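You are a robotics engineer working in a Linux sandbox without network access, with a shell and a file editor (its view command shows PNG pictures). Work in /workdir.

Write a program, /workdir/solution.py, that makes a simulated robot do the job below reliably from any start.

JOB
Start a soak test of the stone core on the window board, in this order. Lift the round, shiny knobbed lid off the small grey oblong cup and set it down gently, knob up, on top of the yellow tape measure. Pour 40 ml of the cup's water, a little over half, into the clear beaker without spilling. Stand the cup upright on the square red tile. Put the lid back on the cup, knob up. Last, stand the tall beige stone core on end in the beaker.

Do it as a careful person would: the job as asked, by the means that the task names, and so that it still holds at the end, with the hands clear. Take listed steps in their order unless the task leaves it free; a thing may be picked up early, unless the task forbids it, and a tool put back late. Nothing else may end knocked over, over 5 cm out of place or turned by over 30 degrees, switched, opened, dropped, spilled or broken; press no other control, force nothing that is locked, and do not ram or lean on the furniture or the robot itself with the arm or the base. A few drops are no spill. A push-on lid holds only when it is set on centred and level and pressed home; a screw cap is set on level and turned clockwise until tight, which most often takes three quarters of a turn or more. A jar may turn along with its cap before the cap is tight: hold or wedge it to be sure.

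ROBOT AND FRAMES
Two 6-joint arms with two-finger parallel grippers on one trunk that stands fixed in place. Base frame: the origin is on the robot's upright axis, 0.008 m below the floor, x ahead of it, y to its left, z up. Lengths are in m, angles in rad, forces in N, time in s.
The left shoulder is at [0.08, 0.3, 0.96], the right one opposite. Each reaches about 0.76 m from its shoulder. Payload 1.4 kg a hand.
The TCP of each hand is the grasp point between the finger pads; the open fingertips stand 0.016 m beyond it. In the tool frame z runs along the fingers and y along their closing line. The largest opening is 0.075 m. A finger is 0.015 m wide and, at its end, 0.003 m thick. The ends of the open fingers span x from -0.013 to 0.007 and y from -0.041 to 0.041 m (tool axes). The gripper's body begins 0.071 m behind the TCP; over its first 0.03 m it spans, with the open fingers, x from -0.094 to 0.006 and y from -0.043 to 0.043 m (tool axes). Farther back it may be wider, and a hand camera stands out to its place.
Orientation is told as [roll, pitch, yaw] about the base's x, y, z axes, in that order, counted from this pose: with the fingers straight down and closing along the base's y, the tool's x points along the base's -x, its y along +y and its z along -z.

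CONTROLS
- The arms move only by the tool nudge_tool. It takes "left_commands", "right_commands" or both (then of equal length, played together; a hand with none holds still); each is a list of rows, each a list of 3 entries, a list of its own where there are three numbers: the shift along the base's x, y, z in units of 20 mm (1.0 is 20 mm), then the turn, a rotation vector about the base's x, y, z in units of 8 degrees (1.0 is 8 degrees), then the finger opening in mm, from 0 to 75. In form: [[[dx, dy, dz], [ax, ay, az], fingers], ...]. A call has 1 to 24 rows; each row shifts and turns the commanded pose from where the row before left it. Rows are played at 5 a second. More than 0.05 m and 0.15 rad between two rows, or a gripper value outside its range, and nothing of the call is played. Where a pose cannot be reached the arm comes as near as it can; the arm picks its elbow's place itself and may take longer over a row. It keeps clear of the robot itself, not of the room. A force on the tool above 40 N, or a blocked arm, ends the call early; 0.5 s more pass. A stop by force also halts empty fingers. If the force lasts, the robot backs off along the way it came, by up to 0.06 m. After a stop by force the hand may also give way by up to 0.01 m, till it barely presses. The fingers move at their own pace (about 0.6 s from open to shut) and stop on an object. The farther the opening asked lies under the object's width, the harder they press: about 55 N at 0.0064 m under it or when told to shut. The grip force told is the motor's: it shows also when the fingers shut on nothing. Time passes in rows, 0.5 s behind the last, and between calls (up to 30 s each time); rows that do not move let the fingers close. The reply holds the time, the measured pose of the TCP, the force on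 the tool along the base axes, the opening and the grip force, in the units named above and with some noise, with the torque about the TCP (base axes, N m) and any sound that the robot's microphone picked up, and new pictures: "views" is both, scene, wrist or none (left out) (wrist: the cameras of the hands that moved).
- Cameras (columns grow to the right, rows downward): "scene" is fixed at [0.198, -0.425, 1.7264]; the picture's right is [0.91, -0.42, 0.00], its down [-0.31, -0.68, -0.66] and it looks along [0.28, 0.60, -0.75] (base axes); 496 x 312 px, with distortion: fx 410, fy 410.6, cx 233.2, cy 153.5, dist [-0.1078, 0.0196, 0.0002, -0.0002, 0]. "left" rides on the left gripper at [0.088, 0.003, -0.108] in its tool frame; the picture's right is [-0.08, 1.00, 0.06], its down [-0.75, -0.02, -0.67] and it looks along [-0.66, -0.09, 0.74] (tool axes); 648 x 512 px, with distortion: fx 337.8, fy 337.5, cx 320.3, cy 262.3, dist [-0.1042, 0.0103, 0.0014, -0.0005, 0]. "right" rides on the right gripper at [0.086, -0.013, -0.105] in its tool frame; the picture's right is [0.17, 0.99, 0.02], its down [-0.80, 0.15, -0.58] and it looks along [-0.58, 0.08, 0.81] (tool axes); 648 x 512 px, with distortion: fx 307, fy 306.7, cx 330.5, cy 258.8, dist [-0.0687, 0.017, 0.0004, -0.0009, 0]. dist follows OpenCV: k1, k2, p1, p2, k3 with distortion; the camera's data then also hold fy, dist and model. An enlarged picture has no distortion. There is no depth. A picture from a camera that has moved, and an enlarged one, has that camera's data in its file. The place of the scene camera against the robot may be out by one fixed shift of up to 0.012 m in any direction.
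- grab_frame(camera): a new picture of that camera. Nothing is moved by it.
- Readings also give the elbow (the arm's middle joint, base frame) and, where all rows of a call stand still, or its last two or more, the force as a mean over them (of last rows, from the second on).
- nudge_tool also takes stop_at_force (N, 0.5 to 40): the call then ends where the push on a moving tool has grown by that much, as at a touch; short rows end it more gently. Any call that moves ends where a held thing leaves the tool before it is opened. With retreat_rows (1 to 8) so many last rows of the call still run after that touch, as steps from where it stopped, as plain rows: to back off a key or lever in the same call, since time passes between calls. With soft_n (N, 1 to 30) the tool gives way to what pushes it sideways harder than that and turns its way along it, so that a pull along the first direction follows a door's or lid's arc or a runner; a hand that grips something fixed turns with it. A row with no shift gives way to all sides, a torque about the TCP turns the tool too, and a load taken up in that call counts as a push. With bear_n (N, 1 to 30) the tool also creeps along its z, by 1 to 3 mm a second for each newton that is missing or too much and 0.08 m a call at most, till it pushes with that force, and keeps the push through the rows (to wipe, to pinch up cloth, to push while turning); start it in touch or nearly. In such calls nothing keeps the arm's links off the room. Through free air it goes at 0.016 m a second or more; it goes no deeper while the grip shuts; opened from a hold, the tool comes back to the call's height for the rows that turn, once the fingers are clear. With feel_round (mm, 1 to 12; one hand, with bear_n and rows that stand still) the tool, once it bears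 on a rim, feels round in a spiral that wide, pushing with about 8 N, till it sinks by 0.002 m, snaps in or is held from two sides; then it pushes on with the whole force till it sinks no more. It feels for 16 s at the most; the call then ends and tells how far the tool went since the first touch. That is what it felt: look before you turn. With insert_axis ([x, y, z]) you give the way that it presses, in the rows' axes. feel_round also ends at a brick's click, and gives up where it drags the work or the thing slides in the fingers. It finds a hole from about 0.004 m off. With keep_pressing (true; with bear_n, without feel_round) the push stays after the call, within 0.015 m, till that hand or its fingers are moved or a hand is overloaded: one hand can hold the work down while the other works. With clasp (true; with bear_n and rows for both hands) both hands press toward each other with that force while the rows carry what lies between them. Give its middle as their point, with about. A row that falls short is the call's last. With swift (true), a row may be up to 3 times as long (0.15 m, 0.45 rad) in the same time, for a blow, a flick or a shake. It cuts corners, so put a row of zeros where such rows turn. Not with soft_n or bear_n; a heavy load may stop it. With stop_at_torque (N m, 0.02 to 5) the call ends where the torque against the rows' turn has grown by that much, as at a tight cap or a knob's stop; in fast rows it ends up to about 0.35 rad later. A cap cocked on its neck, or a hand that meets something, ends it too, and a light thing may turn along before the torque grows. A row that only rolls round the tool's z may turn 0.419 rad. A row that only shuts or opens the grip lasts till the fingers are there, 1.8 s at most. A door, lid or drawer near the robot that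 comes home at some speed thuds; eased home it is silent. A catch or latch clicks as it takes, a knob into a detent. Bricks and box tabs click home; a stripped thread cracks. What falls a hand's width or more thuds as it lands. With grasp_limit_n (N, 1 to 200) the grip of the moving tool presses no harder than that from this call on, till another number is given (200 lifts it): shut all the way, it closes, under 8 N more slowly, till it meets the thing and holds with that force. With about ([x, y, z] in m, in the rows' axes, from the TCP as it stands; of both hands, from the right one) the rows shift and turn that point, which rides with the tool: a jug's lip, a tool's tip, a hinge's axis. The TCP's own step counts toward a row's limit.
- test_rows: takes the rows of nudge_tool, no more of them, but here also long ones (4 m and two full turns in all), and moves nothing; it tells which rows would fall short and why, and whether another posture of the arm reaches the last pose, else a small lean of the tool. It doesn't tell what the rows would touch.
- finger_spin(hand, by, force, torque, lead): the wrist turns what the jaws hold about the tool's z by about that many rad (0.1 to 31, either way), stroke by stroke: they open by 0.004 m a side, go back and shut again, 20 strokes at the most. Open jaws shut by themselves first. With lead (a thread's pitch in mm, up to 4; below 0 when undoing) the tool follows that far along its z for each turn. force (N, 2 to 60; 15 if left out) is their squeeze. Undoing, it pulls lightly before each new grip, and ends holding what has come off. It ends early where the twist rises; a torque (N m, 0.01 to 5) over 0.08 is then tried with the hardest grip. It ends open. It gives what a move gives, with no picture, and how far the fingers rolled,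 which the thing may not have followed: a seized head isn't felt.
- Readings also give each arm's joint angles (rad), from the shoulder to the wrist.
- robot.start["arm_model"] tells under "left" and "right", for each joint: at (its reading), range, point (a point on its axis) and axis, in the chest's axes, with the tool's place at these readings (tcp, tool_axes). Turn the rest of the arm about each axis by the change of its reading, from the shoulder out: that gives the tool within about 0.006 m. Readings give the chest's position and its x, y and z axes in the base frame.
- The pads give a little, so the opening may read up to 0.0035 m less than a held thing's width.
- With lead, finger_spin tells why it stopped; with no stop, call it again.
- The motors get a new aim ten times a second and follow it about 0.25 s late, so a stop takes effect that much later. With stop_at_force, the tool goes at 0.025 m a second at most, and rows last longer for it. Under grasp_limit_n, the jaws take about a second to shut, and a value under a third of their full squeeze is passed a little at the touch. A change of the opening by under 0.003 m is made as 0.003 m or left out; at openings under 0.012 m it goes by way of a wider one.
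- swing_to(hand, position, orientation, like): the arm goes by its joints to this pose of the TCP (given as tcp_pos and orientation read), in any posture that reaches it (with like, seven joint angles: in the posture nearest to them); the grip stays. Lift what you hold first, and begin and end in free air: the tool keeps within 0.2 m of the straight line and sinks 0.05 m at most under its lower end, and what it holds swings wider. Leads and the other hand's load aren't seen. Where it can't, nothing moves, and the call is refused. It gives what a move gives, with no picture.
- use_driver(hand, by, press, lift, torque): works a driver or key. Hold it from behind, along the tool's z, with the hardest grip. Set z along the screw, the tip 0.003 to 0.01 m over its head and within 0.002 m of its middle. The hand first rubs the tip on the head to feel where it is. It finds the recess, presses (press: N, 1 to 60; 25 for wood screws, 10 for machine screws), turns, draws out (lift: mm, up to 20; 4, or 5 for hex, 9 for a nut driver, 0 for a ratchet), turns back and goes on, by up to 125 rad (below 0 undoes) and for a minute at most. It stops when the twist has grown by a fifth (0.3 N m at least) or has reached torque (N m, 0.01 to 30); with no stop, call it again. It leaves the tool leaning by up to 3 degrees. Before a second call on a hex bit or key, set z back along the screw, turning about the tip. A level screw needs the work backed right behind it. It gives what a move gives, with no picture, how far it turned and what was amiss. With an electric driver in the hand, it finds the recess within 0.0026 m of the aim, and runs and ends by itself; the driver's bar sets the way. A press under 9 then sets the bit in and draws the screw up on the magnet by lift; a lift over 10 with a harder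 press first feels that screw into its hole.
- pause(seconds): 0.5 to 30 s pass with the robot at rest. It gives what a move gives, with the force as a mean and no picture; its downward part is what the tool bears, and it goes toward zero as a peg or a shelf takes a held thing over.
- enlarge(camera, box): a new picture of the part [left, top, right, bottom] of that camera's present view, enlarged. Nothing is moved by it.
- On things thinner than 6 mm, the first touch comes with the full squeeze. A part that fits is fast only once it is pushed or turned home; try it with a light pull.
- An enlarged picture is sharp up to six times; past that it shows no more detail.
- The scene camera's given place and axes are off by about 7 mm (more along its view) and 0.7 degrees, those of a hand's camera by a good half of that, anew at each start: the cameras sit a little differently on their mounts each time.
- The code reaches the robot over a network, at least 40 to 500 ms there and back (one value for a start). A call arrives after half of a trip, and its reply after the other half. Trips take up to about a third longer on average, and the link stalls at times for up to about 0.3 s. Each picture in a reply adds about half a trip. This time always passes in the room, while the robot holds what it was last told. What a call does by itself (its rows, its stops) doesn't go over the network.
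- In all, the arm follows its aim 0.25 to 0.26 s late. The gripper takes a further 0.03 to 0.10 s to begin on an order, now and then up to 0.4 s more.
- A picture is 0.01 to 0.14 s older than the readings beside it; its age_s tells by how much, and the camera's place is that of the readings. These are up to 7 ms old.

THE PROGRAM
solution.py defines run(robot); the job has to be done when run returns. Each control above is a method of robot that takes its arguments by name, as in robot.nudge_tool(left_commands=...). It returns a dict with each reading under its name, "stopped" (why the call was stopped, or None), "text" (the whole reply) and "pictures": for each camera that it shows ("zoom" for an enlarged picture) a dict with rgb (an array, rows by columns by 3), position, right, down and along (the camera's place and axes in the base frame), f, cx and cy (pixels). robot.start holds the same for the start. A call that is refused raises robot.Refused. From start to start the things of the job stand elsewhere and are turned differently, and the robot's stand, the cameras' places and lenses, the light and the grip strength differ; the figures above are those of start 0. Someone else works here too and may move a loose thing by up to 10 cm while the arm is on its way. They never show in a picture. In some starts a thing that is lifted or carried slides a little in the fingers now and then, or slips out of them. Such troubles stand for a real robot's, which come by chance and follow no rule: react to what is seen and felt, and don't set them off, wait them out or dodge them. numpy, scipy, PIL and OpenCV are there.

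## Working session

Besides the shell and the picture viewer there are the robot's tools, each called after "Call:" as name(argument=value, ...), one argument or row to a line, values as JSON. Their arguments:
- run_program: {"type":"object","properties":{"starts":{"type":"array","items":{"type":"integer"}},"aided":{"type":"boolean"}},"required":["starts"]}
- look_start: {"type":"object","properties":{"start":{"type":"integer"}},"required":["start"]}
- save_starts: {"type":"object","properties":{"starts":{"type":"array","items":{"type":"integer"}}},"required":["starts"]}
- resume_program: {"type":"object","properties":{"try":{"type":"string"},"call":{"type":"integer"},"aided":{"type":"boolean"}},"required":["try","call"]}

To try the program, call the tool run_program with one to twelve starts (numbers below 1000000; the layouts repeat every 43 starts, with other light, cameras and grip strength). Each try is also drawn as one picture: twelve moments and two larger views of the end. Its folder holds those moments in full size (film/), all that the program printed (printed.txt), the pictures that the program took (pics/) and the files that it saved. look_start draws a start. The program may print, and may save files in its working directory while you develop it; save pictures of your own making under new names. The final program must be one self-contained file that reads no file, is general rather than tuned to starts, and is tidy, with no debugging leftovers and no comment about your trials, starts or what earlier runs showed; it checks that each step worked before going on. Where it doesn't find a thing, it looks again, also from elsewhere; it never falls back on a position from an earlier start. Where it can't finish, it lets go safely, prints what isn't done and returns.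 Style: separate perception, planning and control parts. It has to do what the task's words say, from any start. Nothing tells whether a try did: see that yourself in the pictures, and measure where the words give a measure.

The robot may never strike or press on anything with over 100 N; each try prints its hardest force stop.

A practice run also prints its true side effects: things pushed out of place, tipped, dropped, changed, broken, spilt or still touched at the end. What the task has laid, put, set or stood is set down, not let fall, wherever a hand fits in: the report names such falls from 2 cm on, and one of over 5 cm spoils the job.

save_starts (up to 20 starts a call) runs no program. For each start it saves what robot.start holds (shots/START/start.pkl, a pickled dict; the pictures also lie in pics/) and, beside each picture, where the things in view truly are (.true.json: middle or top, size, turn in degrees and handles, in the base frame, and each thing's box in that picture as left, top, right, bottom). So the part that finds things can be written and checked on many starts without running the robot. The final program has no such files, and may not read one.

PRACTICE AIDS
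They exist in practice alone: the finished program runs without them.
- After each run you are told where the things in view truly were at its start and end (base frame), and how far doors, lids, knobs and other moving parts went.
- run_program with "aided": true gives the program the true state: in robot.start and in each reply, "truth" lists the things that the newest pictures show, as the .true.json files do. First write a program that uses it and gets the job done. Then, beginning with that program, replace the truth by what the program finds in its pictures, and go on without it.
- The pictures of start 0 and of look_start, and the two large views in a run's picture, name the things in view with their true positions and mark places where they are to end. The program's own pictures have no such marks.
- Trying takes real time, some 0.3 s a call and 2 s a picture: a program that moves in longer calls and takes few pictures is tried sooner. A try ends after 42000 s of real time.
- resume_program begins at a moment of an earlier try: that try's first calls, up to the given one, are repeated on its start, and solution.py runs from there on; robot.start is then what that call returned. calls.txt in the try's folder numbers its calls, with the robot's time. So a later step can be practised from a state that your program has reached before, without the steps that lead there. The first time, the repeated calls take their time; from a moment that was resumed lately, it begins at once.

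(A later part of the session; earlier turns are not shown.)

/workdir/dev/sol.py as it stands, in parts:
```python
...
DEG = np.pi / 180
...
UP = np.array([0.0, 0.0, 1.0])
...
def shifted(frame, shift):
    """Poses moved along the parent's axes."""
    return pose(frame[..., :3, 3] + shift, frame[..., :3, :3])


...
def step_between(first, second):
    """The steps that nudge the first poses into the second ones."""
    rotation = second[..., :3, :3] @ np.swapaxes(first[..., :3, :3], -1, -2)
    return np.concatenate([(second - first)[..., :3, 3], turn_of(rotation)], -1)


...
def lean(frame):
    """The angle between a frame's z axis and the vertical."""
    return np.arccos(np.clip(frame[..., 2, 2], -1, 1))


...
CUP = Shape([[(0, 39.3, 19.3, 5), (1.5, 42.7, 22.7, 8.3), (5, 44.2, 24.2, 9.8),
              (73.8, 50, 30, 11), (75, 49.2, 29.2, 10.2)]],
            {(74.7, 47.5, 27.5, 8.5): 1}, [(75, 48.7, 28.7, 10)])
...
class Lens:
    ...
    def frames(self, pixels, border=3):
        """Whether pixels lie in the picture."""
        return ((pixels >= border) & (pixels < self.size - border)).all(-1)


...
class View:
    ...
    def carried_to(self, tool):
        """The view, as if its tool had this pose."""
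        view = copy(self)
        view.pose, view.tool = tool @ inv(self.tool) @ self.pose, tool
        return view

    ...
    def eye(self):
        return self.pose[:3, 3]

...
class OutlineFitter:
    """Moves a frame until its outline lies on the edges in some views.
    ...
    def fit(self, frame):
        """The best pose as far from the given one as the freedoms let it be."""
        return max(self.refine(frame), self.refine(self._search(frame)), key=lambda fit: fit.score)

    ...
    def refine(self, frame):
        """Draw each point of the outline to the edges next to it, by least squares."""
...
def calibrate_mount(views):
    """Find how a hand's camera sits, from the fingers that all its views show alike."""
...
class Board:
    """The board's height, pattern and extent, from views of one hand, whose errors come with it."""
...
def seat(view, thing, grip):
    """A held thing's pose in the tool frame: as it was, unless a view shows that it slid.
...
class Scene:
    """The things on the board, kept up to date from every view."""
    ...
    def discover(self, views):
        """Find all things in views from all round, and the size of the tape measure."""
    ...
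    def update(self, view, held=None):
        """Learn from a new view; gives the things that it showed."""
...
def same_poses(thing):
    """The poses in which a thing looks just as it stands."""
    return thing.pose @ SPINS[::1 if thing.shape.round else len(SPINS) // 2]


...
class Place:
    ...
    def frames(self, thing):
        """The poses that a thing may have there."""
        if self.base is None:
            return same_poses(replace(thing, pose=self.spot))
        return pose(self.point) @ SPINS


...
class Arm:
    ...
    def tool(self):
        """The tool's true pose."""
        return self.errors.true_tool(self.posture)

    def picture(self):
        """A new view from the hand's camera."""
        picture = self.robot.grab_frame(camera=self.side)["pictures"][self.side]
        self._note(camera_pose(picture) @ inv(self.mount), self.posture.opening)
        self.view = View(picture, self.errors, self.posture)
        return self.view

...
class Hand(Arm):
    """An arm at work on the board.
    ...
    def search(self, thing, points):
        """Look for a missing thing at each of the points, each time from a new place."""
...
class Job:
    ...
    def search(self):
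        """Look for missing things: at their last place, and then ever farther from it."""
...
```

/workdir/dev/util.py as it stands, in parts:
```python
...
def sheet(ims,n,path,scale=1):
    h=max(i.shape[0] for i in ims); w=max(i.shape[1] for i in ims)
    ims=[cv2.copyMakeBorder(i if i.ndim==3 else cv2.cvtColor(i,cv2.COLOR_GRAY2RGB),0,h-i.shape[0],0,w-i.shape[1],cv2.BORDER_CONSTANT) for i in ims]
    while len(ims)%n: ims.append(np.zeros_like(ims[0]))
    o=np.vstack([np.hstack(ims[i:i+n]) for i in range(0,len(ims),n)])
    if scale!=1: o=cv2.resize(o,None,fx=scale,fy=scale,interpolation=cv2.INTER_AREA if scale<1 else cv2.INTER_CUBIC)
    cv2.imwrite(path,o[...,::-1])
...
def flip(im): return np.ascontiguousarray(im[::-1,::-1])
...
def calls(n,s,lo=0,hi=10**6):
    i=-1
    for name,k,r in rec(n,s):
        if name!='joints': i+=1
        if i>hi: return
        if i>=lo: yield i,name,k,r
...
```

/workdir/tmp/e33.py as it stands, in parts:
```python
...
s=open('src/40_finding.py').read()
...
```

View /workdir/tmp/a.png

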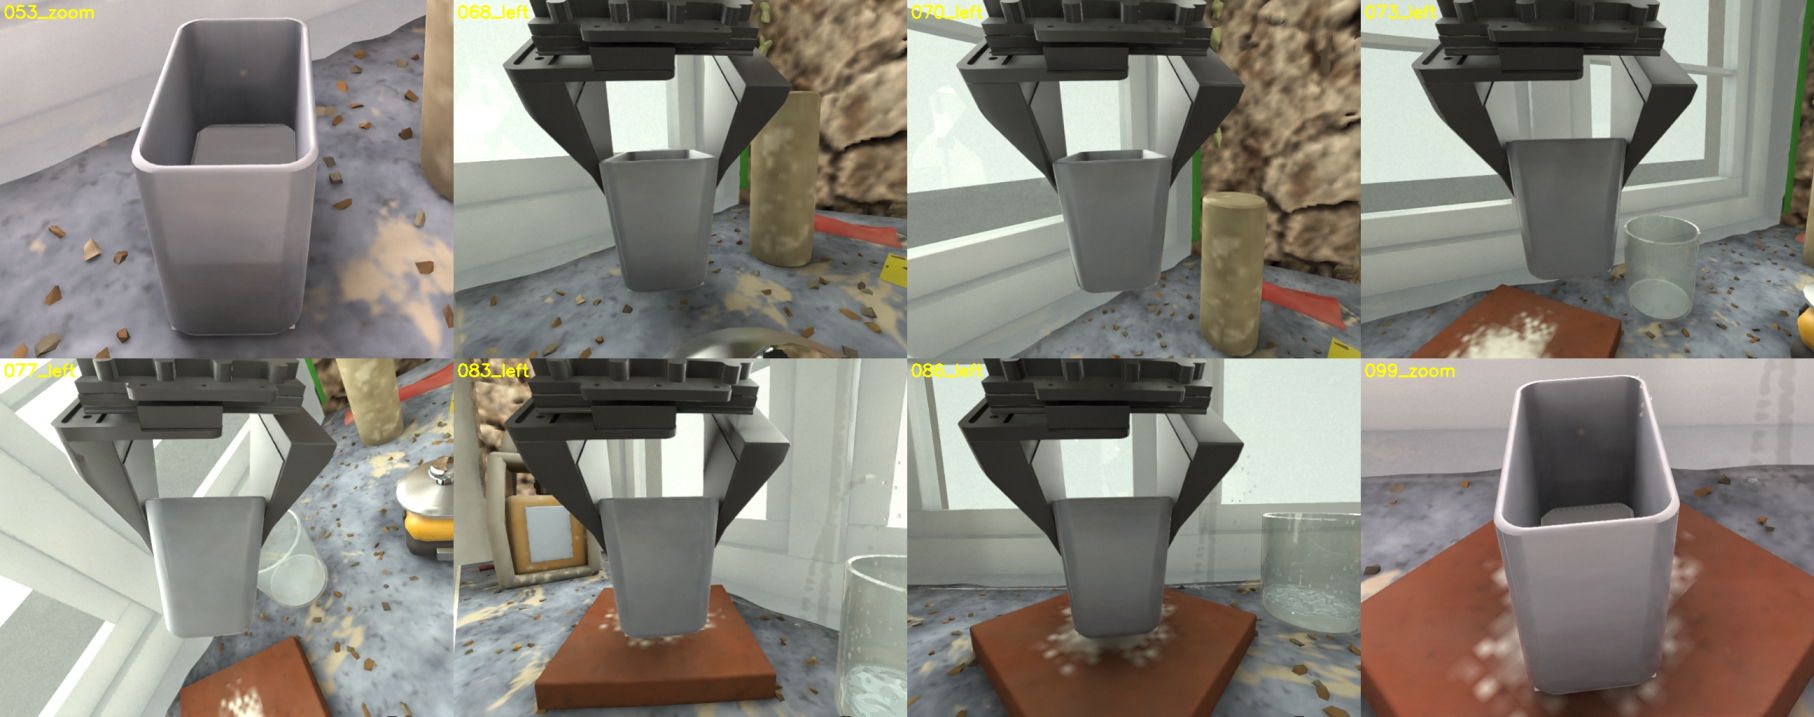

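```bash
cd /workdir; cat > tmp/sl.py <<'E'
import glob,re,numpy as np
for f in sorted(glob.glob('runs/0[23][0-9]_*/trace.txt')):
    if '024_start113' in f: continue
    L=open(f).read().split('\n')
    for i,l in enumerate(L):
        m=re.search(r'H:cup (\d+)/(\d+) \[([^]]*)\]\[([^]]*)\]',l)
        if m and abs(float(m[4].split()[1]))>3:
            print(f[5:-10],l[:12],m[0])
            k=0
            for x in L[i+1:]:
                if 'let_go' in x or k>7: break
                a=re.search(r'H:cup \S+ \[[^]]*\]\[[^]]*\]',x); b=re.search(r'tilt \S+',x)
                if a: print('        ',a[0],end=' ')
                if b: print('   ',b[0]); k+=1
            break
E
python3 tmp/sl.py | head -90; python3 - <<'E'
import sys; sys.path.insert(0,'/workdir/dev')
from util import *
for i,name,k,r in calls(30,258,60,62):
    for t in r.get('truth') or []:
        if t['name']=='gauging cup': print(t)
E
```

```text
021_start21 [56 83s]     H:cup 100/97 [-4.7  0.3  1.2][ 0.3 -4.4  0.2]
    tilt 0.5/3
         H:cup 100/95 [-4.4  0.4  1.8][-0.7 -3.6 -0.6]     tilt 44.8/42
         H:cup 100/93 [-4.1  0.3  1.5][ 0.  -3.7  0.2]     tilt 0.2/4
         H:cup 100/95 [-4.  -0.2  1.4][ 0.8 -3.5  0.2]     tilt 0.3/3
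021_start25 [65 134s]    H:cup 71/96 [-4.9  0.6  0.9][ 0.2 -4.5  0.3]
    tilt 5.4/6
         H:cup 71/94 [-0.5 -0.1  0. ][ 0.1 -0.4 -0.1]     tilt 0.8/1
021_start28 [85 153s]    H:cup 100/93 [-4.6  0.2  1. ][-0.7 -3.5 -0. ]
    tilt 0.2/4
         H:cup 100/90 [-4.3 -0.   1.2][-0.8 -3.  -0.3]     tilt 42.7/42
         H:cup 100/95 [-1.2  0.2 -0.5][ 0.5 -1.7  0.2]     tilt 3.6/4
         H:cup 100/94 [-0.6  0.3 -0.2][-0.  -0.8  0.1]     tilt 0.9/2
021_start56 [75 130s]    H:cup 100/83 [1.9 0.1 1.1][ 0.3  3.2 -0.3]
    tilt 1.9/1
         H:cup 100/92 [ 0.3 -0.3  0.4][ 0.4  0.7 -0.1]     tilt 1.5/1
         H:cup 100/96 [ 0.2 -0.   0. ][0.3 0.1 0.2]     tilt 45.2/46
         H:cup 100/92 [1.6 0.1 1. ][-0.6  2.5 -0.2]     tilt 0.7/0
         H:cup 100/89 [ 0.5 -0.   0.4][0.3 0.9 0. ]     tilt 0.9/0
021_start66 [97 150s]    H:cup 100/92 [-3.1  0.5  0.8][ 0.3 -3.1  0.4]
    tilt 0.4/2
         H:cup 100/92 [-3.5  0.3  0.7][ 0.5 -3.4  0.5]     tilt 0.5/3
023_start94 [57 90s]     H:cup 100/21 [-7.4 -0.6  5.7][ 0.3 -3.9 -0.5]
    tilt 1.4/1
         H:cup 97/81 [-0.   0.3  0. ][-0.4 -0.1 -0.1]     tilt 0.6/1
026_start178 [67 114s]    H:cup 100/87 [-3.1  0.1  0.6][-0.2 -3.6  0.5]
    tilt 4.0/3
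026_start183 [104 161s]   H:cup 98/87 [-9.5 -0.2 -1.7][-0.  -4.5 -0.3]
    tilt 0.5/0
         H:cup 97/90 [ 0.1  0.  -0.2][-0.1  0.5  0. ]     tilt 0.3/1
027_start184 [62 122s]    H:cup 97/89 [-3.1 -0.2  1.7][-0.7 -3.1 -0.1]
    tilt 0.0/0
         H:cup 98/83 [ 0.3 -0.1 -1. ][ 0.1  0.7 -0.8]     tilt 4.6/4
         H:cup 97/90 [-3.6 -0.4  2. ][-0.9 -3.6 -0.6]     tilt 0.1/0
029_start204 [65 98s]     H:cup 100/91 [-1.5  0.  -2.5][ 0.4 -3.4  0.1]
    tilt 3.9/4
030_start261 [81 136s]    H:cup 100/90 [2.6 0.8 1.2][-0.4  3.8  0.2]
    tilt 0.6/1
         H:cup 100/87 [-0.7  0.   0.7][0.7 0.1 1.1]     tilt 0.3/1
030_start266 [89 138s]    H:cup 100/86 [2.1 0.8 0.5][-0.8  3.3 -0.1]
    tilt 0.4/1
         H:cup 100/94 [0.4 0.4 0. ][-0.5  0.1 -0.3]     tilt 0.4/1
         H:cup 100/82 [ 0.7  0.  -0. ][0.  0.5 0. ]     tilt 0.4/1
{'name': 'gauging cup', 'centre': [0.442, -0.056, 0.939], 'size': [0.1, 0.06, 0.075], 'yaw': 100.0, 'tilt': 0, 'foot_top_z': [0.901, 0.977]}
{'name': 'gauging cup', 'centre': [0.441, -0.056, 0.931], 'size': [0.1, 0.06, 0.075], 'yaw': 136.0, 'tilt': 1, 'foot_top_z': [0.893, 0.97]}
{'name': 'gauging cup', 'centre': [0.442, -0.056, 0.916], 'size': [0.1, 0.06, 0.075], 'yaw': 136.0, 'tilt': 1, 'foot_top_z': [0.878, 0.954]}
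```

Call:
save_starts(
  starts=[33],
)

```text
shots/33: start.pkl, pics/000_scene.true.json, pics/000_right.true.json, pics/000_left.true.json
```

```bash
cd /workdir; cat > tmp/sl2.py <<'E'
import sys,glob,json,types; sys.path.insert(0,'/workdir/dev')
from util import *; from sol import *
np.set_printoptions(precision=1,suppress=True,linewidth=200)
class R:
    start=pickle.load(open('shots/33/start.pkl','rb'))
    def grab_frame(s,camera):
        f=f'runs/031_start33/pics/{s.n:03d}_left.'; p=json.load(open(f+'json')); p['rgb']=cv2.imread(f+'png')[...,::-1].copy(); return {'pictures':{camera:p}}
r=R(); h=Hand(r,'left')
def pic(n): r.n=n; return h.picture()
views=[pic(n) for n in(7,10,12,15,17,20,22,25)]; calibrate_mount(views); S=Scene(Board(views,.85)); S.discover(views)
for n in (28,30,49,52,56,58): S.update(pic(n))
h.posture.opening=.0588; h.load=.16
v=pic(68); frames=same_poses(S.cup)
g=inv(v.tool)@shifted(frames[0],UP*.022)
fr=np.diag([0.004,0.0005,0.004,0.015,0.06,0.015]); g[1,3]=0; g0=None
for n in (68,68,70,73,77,83,86):
    v=pic(n); w=v.carried_to(np.eye(4)); fr[3:,:3]=np.cross(fr[3:,3:],g[:3,3])
    F=OutlineFitter(CUP.outline,[w],fr); fit=F.fit(g); un=OutlineFitter(CUP.outline,[w],fr/15).refine(g)
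    new=seat(v,S.cup,g); 
    if n==68: g0=new=fit.pose
    again=F.refine(F.refine(F.fit(new).pose).pose)
    d=lambda p:np.r_[(inv(p)-inv(g0))[:3,3]*1000,step_between(g0,p)[3:]/DEG]
    print(n,'fit %.2f unmoved %.2f'%(fit.merit,un.merit),d(fit.pose),'kept',d(new),'again %.2f'%again.merit,d(again.pose),'tilt %.1f'%(lean(v.tool@new)/DEG)); g=new
E
OMP_NUM_THREADS=1 python3 tmp/sl2.py
```

```text
68 fit 0.45 unmoved 0.06 [0. 0. 0. 0. 0. 0.] kept [0. 0. 0. 0. 0. 0.] again 0.45 [ 0.1 -0.1  0.1  0.  -0.   0.3] tilt 0.5
68 fit 0.45 unmoved 0.44 [0. 0. 0. 0. 0. 0.] kept [0. 0. 0. 0. 0. 0.] again 0.45 [ 0.  -0.   0.  -0.1 -0.   0. ] tilt 0.6
70 fit 0.46 unmoved 0.45 [-0.8  0.  -0.1  0.  -0.  -0.2] kept [0. 0. 0. 0. 0. 0.] again 0.46 [-0.8  0.1 -0.1 -0.1 -0.  -0.4] tilt 1.0
73 fit 0.66 unmoved 0.02 [-2.8  0.5 -9.9 -1.  -0.7 -1.1] kept [-2.8  0.5 -9.9 -1.  -0.7 -1.1] again 0.66 [-2.8  0.6 -9.9 -1.4 -0.8 -1.6] tilt 1.0
77 fit 0.62 unmoved 0.63 [ -3.1   0.6 -10.   -1.1  -0.8  -1.1] kept [-2.8  0.5 -9.9 -1.  -0.7 -1.1] again 0.62 [ -3.1   0.6 -10.   -1.1  -0.8  -1.1] tilt 47.0
83 fit 0.62 unmoved 0.61 [ -2.9   0.5 -10.   -1.3  -0.6  -1. ] kept [-2.8  0.5 -9.9 -1.  -0.7 -1.1] again 0.62 [ -2.9   0.5 -10.   -1.5  -0.6  -1.2] tilt 0.9
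86 fit 0.71 unmoved 0.67 [-2.2  0.3 -9.5 -0.9  0.2 -0.7] kept [-2.8  0.5 -9.9 -1.  -0.7 -1.1] again 0.70 [-2.2  0.3 -9.4 -0.9  0.4 -0.8] tilt 0.9
```

```bash
cd /workdir; cat > tmp/fm.py <<'E'
import sys,cv2,numpy as np
n=int(sys.argv[1]); ims=[]
for s in sys.argv[2:]:
    im=cv2.imread(f'runs/{n:03d}_start{s}/film.png')[:600]; cv2.putText(im,s,(40,40),0,1.2,(0,255,255),3); ims.append(im)
cv2.imwrite('tmp/b.png',np.vstack(ims))
E
python3 tmp/fm.py 31 34 36 37; python3 - <<'E'
import sys,glob; sys.path.insert(0,'/workdir/dev')
from util import *
ims=[]
for f in sorted(glob.glob('runs/031_start35/pics/*t.png'))[-16:-4]:
    im=flip(cv2.imread(f)[...,::-1].copy()); cv2.putText(im,f[-12:-4],(5,25),0,.8,(255,255,0),2); ims.append(im)
sheet(ims,4,'tmp/a.png',.55)
E
```

```text
(no output)
```

View /workdir/tmp/b.png

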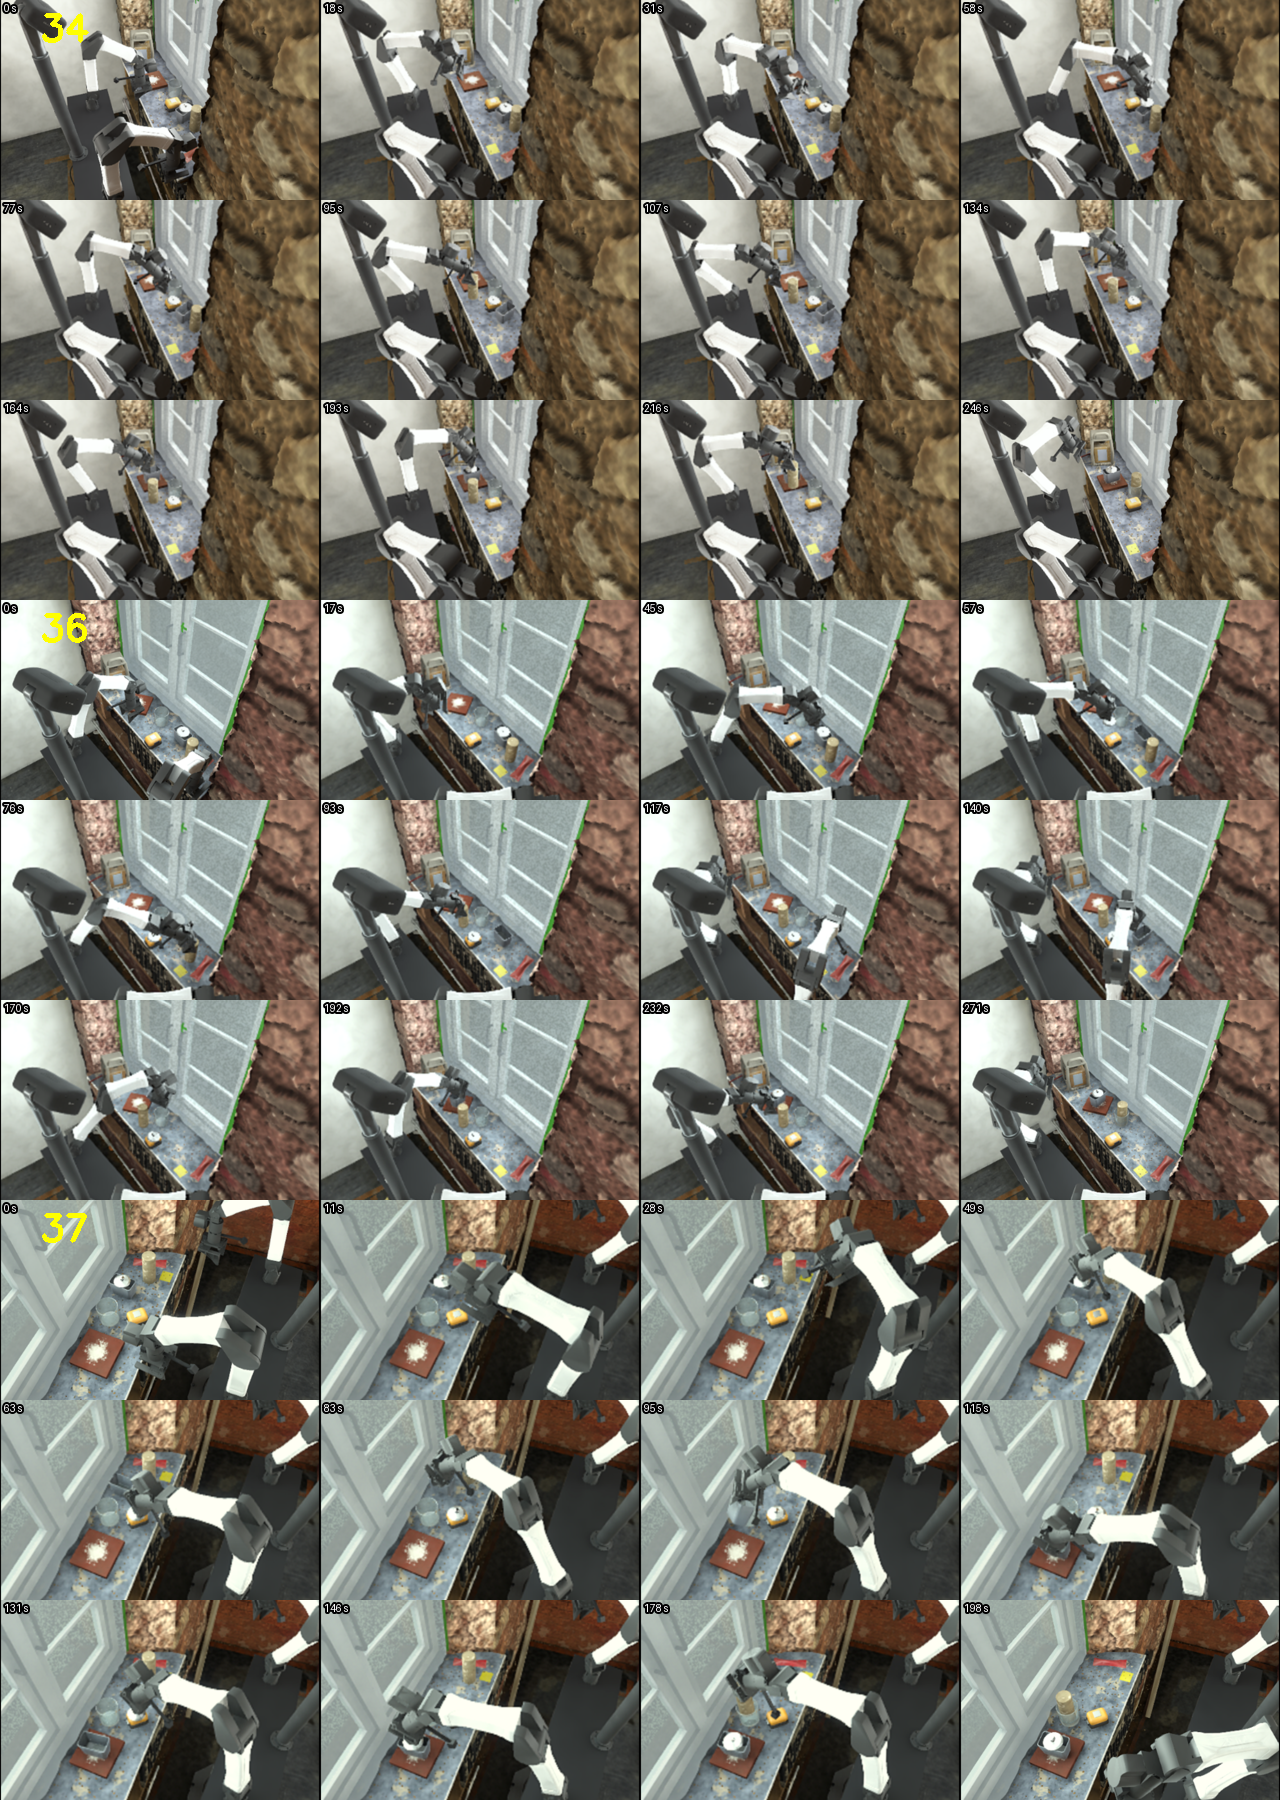

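View /workdir/tmp/a.png

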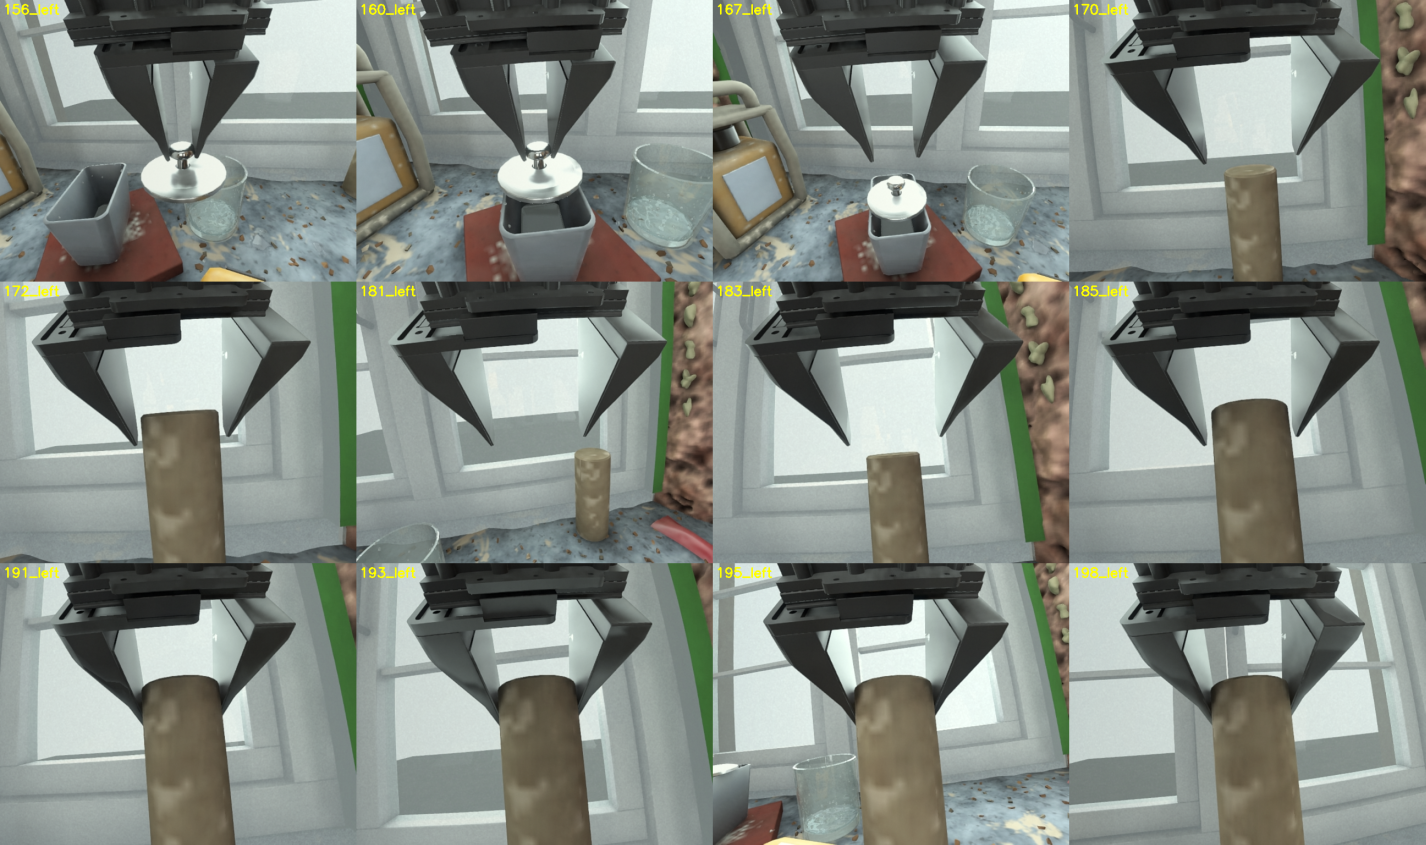

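```bash
cd /workdir; md5sum solution.py tmp/solution_031.py
```

```text
b0bdf469739b43400b2e0945224cf65d  solution.py
b0bdf469739b43400b2e0945224cf65d  tmp/solution_031.py
```

Call:
run_program(
  starts=[38,39,40,41,42],
)

```text
start 38: the program ran to its end; ended at 216 s after 156 calls; force stops 0; side effects: none; picture: runs/033_start38/film.png
truly, at the start (base frame, m): plug middle [0.496, 0.071, 0.961], turned 114.0 degrees; tape measure middle [0.5, 0.225, 0.899], turned 78.0 degrees; gauging cup middle [0.496, 0.071, 0.91], turned 114.0 degrees; test beaker middle [0.615, 0.212, 0.917], turned 113.0 degrees; lifted quarry tile middle [0.545, 0.377, 0.882], turned -169.0 degrees; stone core middle [0.662, 0.082, 0.945], turned 106.0 degrees; tape measure hook middle [0.508, 0.264, 0.885], slid to -0.0 (shut 0.0, open 0.07); yellow card middle [0.491, -0.024, 0.873], its own corners [[0.465, 0.003, 0.872], [0.466, -0.052, 0.872], [0.516, -0.051, 0.872], [0.515, 0.003, 0.873]], 100% lying open; scrap of red barrier tape middle [0.589, -0.076, 0.878], its own corners [[0.509, -0.071, 0.872], [0.522, -0.121, 0.876], [0.67, -0.082, 0.875], [0.658, -0.034, 0.872]], 81% lying open
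truly, at the end (base frame, m): plug middle [0.545, 0.378, 0.981], turned 153.0 degrees; tape measure middle [0.5, 0.225, 0.899], turned 78.0 degrees; gauging cup middle [0.545, 0.379, 0.93], turned -170.0 degrees; test beaker middle [0.615, 0.212, 0.917], turned 113.0 degrees; lifted quarry tile middle [0.545, 0.377, 0.882], turned -169.0 degrees; stone core middle [0.618, 0.207, 0.949], turned 136.0 degrees
truly, parts that move: tape measure hook slides from 0 (shut) to 70 (open) mm: -0 at the start, -0 to -0 on the way, -0 at the end; laser level head turns from 0 (shut) to 360 (open) degrees: 0 at the start, 0 to 0 on the way, 0 at the end; laser level power button slides from 0 (shut) to 3 (open) mm: -0 at the start, -0 to -0 on the way, -0 at the end; front window right casement turns from 0 (shut) to 75 (open) degrees: 0 at the start, 0 to 0 on the way, 0 at the end
Done: find the things
Done: set the lid on the tape measure
Poured 42.6 ml of 71.3 ml.
Done: pour 40 ml into the beaker and stand the cup on the tile
Done: put the lid back on the cup
Done: stand the core in the beaker
Done: check that all still stands in its place

start 39: the program ran to its end; ended at 35 s after 26 calls; force stops 0; side effects: none; picture: runs/033_start39/film.png
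truly, at the start (base frame, m): plug middle [0.638, -0.116, 0.945], turned -177.0 degrees; tape measure middle [0.63, 0.074, 0.884], turned -151.0 degrees; gauging cup middle [0.638, -0.116, 0.894], turned -177.0 degrees; test beaker middle [0.742, -0.02, 0.902], turned 120.0 degrees; lifted quarry tile middle [0.779, 0.256, 0.867], turned -173.0 degrees; stone core middle [0.574, -0.258, 0.929], turned 142.0 degrees; yellow card middle [0.421, -0.172, 0.858], its own corners [[0.418, -0.135, 0.857], [0.384, -0.178, 0.857], [0.423, -0.209, 0.857], [0.457, -0.166, 0.857]], 100% lying open; scrap of red barrier tape middle [0.465, -0.274, 0.862], its own corners [[0.406, -0.219, 0.857], [0.385, -0.266, 0.86], [0.524, -0.329, 0.859], [0.545, -0.284, 0.857]], 83% lying open; tape measure hook middle [0.593, 0.053, 0.869], slid to -0.0 (shut 0.0, open 0.074)
truly, at the end (base frame, m): plug middle [0.638, -0.116, 0.945], turned -177.0 degrees; tape measure middle [0.63, 0.074, 0.884], turned -151.0 degrees; gauging cup middle [0.638, -0.116, 0.894], turned -177.0 degrees; test beaker middle [0.742, -0.02, 0.902], turned 120.0 degrees; lifted quarry tile middle [0.779, 0.256, 0.867], turned -173.0 degrees; stone core middle [0.574, -0.258, 0.929], turned 142.0 degrees; scrap of red barrier tape middle [0.465, -0.274, 0.862], its own corners [[0.406, -0.219, 0.857], [0.385, -0.266, 0.86], [0.524, -0.329, 0.86], [0.545, -0.284, 0.857]], 83% lying open; yellow card middle [0.421, -0.172, 0.858], its own corners [[0.418, -0.135, 0.857], [0.384, -0.178, 0.857], [0.423, -0.209, 0.857], [0.457, -0.166, 0.857]], 100% lying open
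truly, parts that move: tape measure hook slides from 0 (shut) to 74 (open) mm: -0 at the start, -0 to -0 on the way, -0 at the end
Trouble: the right arm stopped: stopped in row 14 (right hand): the arm was blocked (hand on something outside); the commanded pose is now the measured one
Trouble: the right arm stopped: stopped in row 2 (right hand): the arm was blocked (hand on something outside); the commanded pose is now the measured one
Trouble: the right arm stopped: stopped in row 5 (right hand): the arm was blocked (forearm on something outside); the commanded pose is now the measured one
Trouble: the right arm stopped: stopped in row 2 (right hand): the arm was blocked; the commanded pose is now the measured one
Trouble: the right arm stopped: stopped in row 6 (right hand): the arm was blocked; the commanded pose is now the measured one
Trouble: the right arm stopped: stopped in row 6 (right hand): the arm was blocked (forearm on something outside); the commanded pose is now the measured one
Trouble: the right arm stopped: stopped in row 6 (right hand): the arm was blocked (forearm on something outside); the commanded pose is now the measured one
Trouble: the right arm stopped: stopped in row 3 (right hand): the arm was blocked; the commanded pose is now the measured one
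NOT done: find the things
NOT done: set the lid on the tape measure
NOT done: pour 40 ml into the beaker and stand the cup on the tile
NOT done: put the lid back on the cup
NOT done: stand the core in the beaker
NOT done: check that all still stands in its place

start 40: the program ran to its end; ended at 256 s after 159 calls; force stops 0; side effects: none; picture: runs/033_start40/film.png
truly, at the start (base frame, m): plug middle [0.5, -0.006, 0.959], turned 12.0 degrees; tape measure middle [0.544, 0.089, 0.897], turned 0.0 degrees; gauging cup middle [0.521, -0.026, 0.908], turned -148.0 degrees; test beaker middle [0.604, 0.212, 0.915], turned 166.0 degrees; lifted quarry tile middle [0.639, 0.375, 0.88], turned 32.0 degrees; stone core middle [0.689, 0.017, 0.943], turned 162.0 degrees; yellow card middle [0.502, -0.13, 0.871], its own corners [[0.48, -0.1, 0.87], [0.475, -0.155, 0.87], [0.524, -0.16, 0.87], [0.53, -0.105, 0.87]], 100% lying open; scrap of red barrier tape middle [0.595, -0.192, 0.876], its own corners [[0.515, -0.179, 0.87], [0.523, -0.229, 0.874], [0.674, -0.207, 0.872], [0.667, -0.158, 0.87]], 81% lying open; laser level middle [0.668, 0.624, 0.991], turned -110.0 degrees; laser level head middle [0.672, 0.623, 1.025], turned to 0.0 degrees (shut 0.0, open 360.0)
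truly, at the end (base frame, m): plug middle [0.642, 0.375, 0.979], turned 49.0 degrees; tape measure middle [0.544, 0.089, 0.897], turned 0.0 degrees; gauging cup middle [0.639, 0.375, 0.928], turned -170.0 degrees; test beaker middle [0.604, 0.212, 0.915], turned 166.0 degrees; lifted quarry tile middle [0.639, 0.375, 0.88], turned 32.0 degrees; stone core middle [0.609, 0.213, 0.947], turned 152.0 degrees
truly, parts that move: laser level head turns from 0 (shut) to 360 (open) degrees: 0 at the start, 0 to 0 on the way, 0 at the end; tape measure hook slides from 0 (shut) to 72 (open) mm: -0 at the start, -0 to -0 on the way, -0 at the end; laser level power button slides from 0 (shut) to 3 (open) mm: -0 at the start, -0 to -0 on the way, -0 at the end; front window right casement turns from 0 (shut) to 75 (open) degrees: 0 at the start, 0 to 0 on the way, 0 at the end
Done: find the things
Done: set the lid on the tape measure
Poured 38.9 ml of 72.1 ml.
Done: pour 40 ml into the beaker and stand the cup on the tile
Done: put the lid back on the cup
Done: stand the core in the beaker
Done: check that all still stands in its place

start 41: the program ran to its end; ended at 250 s after 165 calls; force stops 0; side effects: none; picture: runs/033_start41/film.png
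truly, at the start (base frame, m): plug middle [0.469, -0.033, 0.952], turned 83.0 degrees; tape measure middle [0.385, 0.037, 0.889], turned -4.0 degrees; gauging cup middle [0.469, -0.033, 0.901], turned 83.0 degrees; test beaker middle [0.392, 0.164, 0.908], turned -19.0 degrees; lifted quarry tile middle [0.453, 0.327, 0.873], turned -166.0 degrees; stone core middle [0.529, -0.164, 0.936], turned 107.0 degrees; yellow card middle [0.345, -0.177, 0.864], its own corners [[0.322, -0.148, 0.863], [0.318, -0.202, 0.863], [0.368, -0.206, 0.863], [0.372, -0.152, 0.863]], 100% lying open; scrap of red barrier tape middle [0.439, -0.237, 0.869], its own corners [[0.359, -0.225, 0.863], [0.368, -0.276, 0.867], [0.518, -0.25, 0.865], [0.511, -0.201, 0.863]], 81% lying open; laser level middle [0.493, 0.581, 0.984], turned -108.0 degrees; laser level head middle [0.498, 0.579, 1.018], turned to 0.0 degrees (shut 0.0, open 360.0)
truly, at the end (base frame, m): plug middle [0.45, 0.328, 0.972], turned 112.0 degrees; tape measure middle [0.386, 0.036, 0.889], turned -4.0 degrees; gauging cup middle [0.452, 0.328, 0.921], turned -179.0 degrees; test beaker middle [0.392, 0.164, 0.908], turned -19.0 degrees; lifted quarry tile middle [0.453, 0.327, 0.873], turned -166.0 degrees; stone core middle [0.394, 0.166, 0.94], turned 68.0 degrees; laser level head middle [0.498, 0.579, 1.018], turned to 0.0 degrees (shut 0.0, open 360.0); laser level middle [0.493, 0.581, 0.984], turned -108.0 degrees; yellow card middle [0.345, -0.177, 0.864], its own corners [[0.322, -0.148, 0.863], [0.318, -0.202, 0.863], [0.368, -0.206, 0.863], [0.372, -0.152, 0.863]], 100% lying open; scrap of red barrier tape middle [0.439, -0.237, 0.869], its own corners [[0.359, -0.225, 0.863], [0.368, -0.276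, 0.867], [0.518, -0.25, 0.865], [0.511, -0.201, 0.863]], 81% lying open; offcut of red cord middle [0.482, 0.674, 0.868]
truly, parts that move: laser level head turns from 0 (shut) to 360 (open) degrees: 0 at the start, 0 to 0 on the way, 0 at the end; laser level power button slides from 0 (shut) to 3 (open) mm: -0 at the start, -0 to -0 on the way, -0 at the end; front window left casement turns from 0 (shut) to 75 (open) degrees: 0 at the start, 0 to 0 on the way, 0 at the end; tape measure hook slides from 0 (shut) to 70 (open) mm: -0 at the start, -0 to -0 on the way, -0 at the end; front window right casement turns from 0 (shut) to 75 (open) degrees: 0 at the start, 0 to 0 on the way, 0 at the end
Done: find the things
Done: set the lid on the tape measure
Poured 39.7 ml of 72.1 ml.
Done: pour 40 ml into the beaker and stand the cup on the tile
Done: put the lid back on the cup
Done: stand the core in the beaker
Done: check that all still stands in its place

start 42: the program ran to its end; ended at 348 s after 173 calls; force stops 0; side effects: none; picture: runs/033_start42/film.png
truly, at the start (base frame, m): plug middle [0.505, 0.019, 0.949], turned 96.0 degrees; tape measure middle [0.38, 0.045, 0.887], turned 7.0 degrees; gauging cup middle [0.505, 0.019, 0.898], turned 96.0 degrees; test beaker middle [0.48, 0.231, 0.906], turned -60.0 degrees; lifted quarry tile middle [0.47, 0.432, 0.871], turned 175.0 degrees; stone core middle [0.463, -0.083, 0.933], turned 130.0 degrees; laser level middle [0.487, 0.641, 0.981], turned -109.0 degrees; yellow card middle [0.328, -0.114, 0.862], its own corners [[0.305, -0.085, 0.861], [0.3, -0.139, 0.861], [0.35, -0.144, 0.861], [0.355, -0.089, 0.861]], 100% lying open; scrap of red barrier tape middle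 [0.421, -0.176, 0.866], its own corners [[0.341, -0.163, 0.861], [0.35, -0.213, 0.865], [0.5, -0.19, 0.863], [0.493, -0.141, 0.861]], 81% lying open
truly, at the end (base frame, m): plug middle [0.467, 0.436, 0.969], turned 107.0 degrees; tape measure middle [0.38, 0.044, 0.887], turned 7.0 degrees; gauging cup middle [0.468, 0.433, 0.918], turned 10.0 degrees; test beaker middle [0.48, 0.231, 0.906], turned -60.0 degrees; lifted quarry tile middle [0.47, 0.432, 0.871], turned 175.0 degrees; stone core middle [0.484, 0.23, 0.937], turned 159.0 degrees; laser level middle [0.487, 0.641, 0.981], turned -109.0 degrees; scrap of red barrier tape middle [0.421, -0.176, 0.866], its own corners [[0.341, -0.163, 0.861], [0.35, -0.213, 0.865], [0.5, -0.19, 0.863], [0.493, -0.141, 0.861]], 81% lying open; yellow card middle [0.328, -0.114, 0.862], its own corners [[0.305, -0.085, 0.861], [0.3, -0.139, 0.861], [0.35, -0.144, 0.861], [0.355, -0.089, 0.861]], 100% lying open
truly, parts that move: laser level head turns from 0 (shut) to 360 (open) degrees: 0 at the start, 0 to 0 on the way, 0 at the end; laser level power button slides from 0 (shut) to 3 (open) mm: -0 at the start, -0 to -0 on the way, -0 at the end; front window right casement turns from 0 (shut) to 75 (open) degrees: 0 at the start, 0 to 0 on the way, 0 at the end; tape measure hook slides from 0 (shut) to 70 (open) mm: -0 at the start, -0 to -0 on the way, -0 at the end
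Done: find the things
Done: set the lid on the tape measure
Poured 38.2 ml of 72.1 ml.
Done: pour 40 ml into the beaker and stand the cup on the tile
Done: put the lid back on the cup
Done: stand the core in the beaker
Done: check that all still stands in its place
```

```bash
cd /workdir; cp -r src tmp/src_033; cat runs/033_start39/calls.txt | head -30; ls runs/033_start39/pics; cat src/10_geometry.py
```

```text
1 1.0 s nudge_tool
2 2.8 s nudge_tool
3 6.1 s nudge_tool
4 8.3 s nudge_tool
5 9.1 s nudge_tool
6 10.1 s nudge_tool
7 11.9 s nudge_tool
8 12.7 s nudge_tool
9 14.2 s nudge_tool
10 15.4 s nudge_tool
11 16.2 s nudge_tool
12 17.2 s nudge_tool
13 18.4 s nudge_tool
14 19.2 s nudge_tool
15 20.9 s nudge_tool
16 22.1 s nudge_tool
17 22.9 s nudge_tool
18 24.6 s nudge_tool
19 25.8 s nudge_tool
20 26.6 s nudge_tool
21 28.2 s nudge_tool
22 29.4 s nudge_tool
23 30.2 s nudge_tool
24 31.3 s nudge_tool
25 32.5 s nudge_tool
26 35.0 s nudge_tool
000_left.json
000_left.png
000_right.json
000_right.png
000_scene.json
000_scene.png
# ======================================================================================
# Geometry
# ======================================================================================

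def turn(vector):
    """The rotation matrices of rotation vectors."""
    vector = np.asarray(vector, float)
    matrices = Rotation.from_rotvec(vector.reshape(-1, 3)).as_matrix()
    return matrices.reshape(vector.shape[:-1] + (3, 3))


def turn_of(matrix):
    """The rotation vectors of rotation matrices."""
    return Rotation.from_matrix(matrix).as_rotvec()


def about(axis, angle):
    """Rotations about the x (0), y (1) or z (2) axis."""
    angle = np.asarray(angle, float)
    i, j = (axis + 1) % 3, (axis + 2) % 3
    matrix = np.zeros(angle.shape + (3, 3))
    matrix[..., axis, axis] = 1
    matrix[..., i, i] = matrix[..., j, j] = np.cos(angle)
    matrix[..., j, i] = np.sin(angle)
    matrix[..., i, j] = -matrix[..., j, i]
    return matrix


def pose(position=(0, 0, 0), rotation=np.eye(3)):
    """Poses from positions and rotations."""
    position = np.asarray(position, float)
    result = np.zeros(np.broadcast_shapes(position.shape[:-1], rotation.shape[:-2]) + (4, 4))
    result[..., :3, :3], result[..., :3, 3], result[..., 3, 3] = rotation, position, 1
    return result


def apply(frame, points):
    """Points of a frame (or of each of many frames) in the frame's parent."""
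    points = np.asarray(points, float)
    if points.ndim == 1:
        return frame[..., :3, :3] @ points + frame[..., :3, 3]
    return points @ np.swapaxes(frame[..., :3, :3], -1, -2) + frame[..., None, :3, 3]


def shifted(frame, shift):
    """Poses moved along the parent's axes."""
    return pose(frame[..., :3, 3] + shift, frame[..., :3, :3])


def swung(frame, centre, angle):
    """A pose, turned about the upright axis through a centre."""
    return pose(centre, about(2, angle)) @ shifted(frame, -centre)


def nudged(frame, step):
    """A pose shifted by step[:3] and turned on the spot by step[3:], in the parent's axes."""
    return pose(frame[:3, 3] + step[..., :3], turn(step[..., 3:]) @ frame[:3, :3])


def step_between(first, second):
    """The steps that nudge the first poses into the second ones."""
    rotation = second[..., :3, :3] @ np.swapaxes(first[..., :3, :3], -1, -2)
    return np.concatenate([(second - first)[..., :3, 3], turn_of(rotation)], -1)


def line(*stations, count=12):
    """Poses along straight lines through the stations."""
    shares = np.linspace(0, 1, count)[:, None]
    return np.vstack([nudged(first, shares * step_between(first, second))
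                      for first, second in zip(stations, stations[1:])])


def arc(first, second, centre, count=24):
    """Poses from the first to the second that swing round an upright axis through the centre."""
    swings = np.linspace(*(bearing(end[:3, 3] - centre) for end in (first, second)), count)
    frames = pose(centre, about(2, swings))
    return frames @ line(inv(frames[0]) @ first, inv(frames[-1]) @ second, count=count)


def lean(frame):
    """The angle between a frame's z axis and the vertical."""
    return np.arccos(np.clip(frame[..., 2, 2], -1, 1))


def bearing(vector):
    """The compass angle of vectors in the level plane."""
    return np.arctan2(vector[..., 1], vector[..., 0])


def grid(*axes):
    """All combinations of the values, as one flat array for each argument."""
    return [values.ravel() for values in np.meshgrid(*axes, indexing="ij")]


def box(xs, ys, zs):
    """The corners of a box."""
    return np.array(list(product(xs, ys, zs)), float)


def skin(corners, spacing):
    """Points spread over the edges of the corners' convex hull."""
    ends = corners[ConvexHull(corners).simplices]
    points = np.linspace(ends, np.roll(ends, 1, 1), 12).reshape(-1, 3)
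    return points[np.unique(np.round(points / spacing), axis=0, return_index=True)[1]]


class Solid:
    """The convex hull of some points, as an obstacle to hands and to sight."""

    def __init__(self, points):
        planes = ConvexHull(points).equations
        planes = planes[np.unique(planes.round(3), axis=0, return_index=True)[1]]
        self.normals = planes[:, :3].astype(np.float32)
        self.offsets = planes[:, 3:].astype(np.float32)
        self.bounds = points.min(0), points.max(0)

    def _heights(self, points):
        return self.normals @ points.reshape(-1, 3).astype(np.float32).T + self.offsets

    def distance(self, points, far=0.04):
        """How far points lie outside at least, up to a limit; negative inside."""
        near = ((points > self.bounds[0] - far) & (points < self.bounds[1] + far)).all(-1)
        result = np.full(near.shape, far)
        result[near] = np.minimum(self._heights(points[near]).max(0), far)
        return result

    def hides(self, eye, points):
        """Whether the solid lies between the eye and each of the points."""
        near, far = self._heights(np.broadcast_to(eye, points.shape)), self._heights(points)
        crossing = near / np.where(near == far, 1e-9, near - far)
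        enters = np.where(near >= far, crossing, 0).max(0, initial=0)
        leaves = np.where(near < far, crossing, 1).min(0, initial=1)
        return (enters < leaves).reshape(points.shape[:-1])
```

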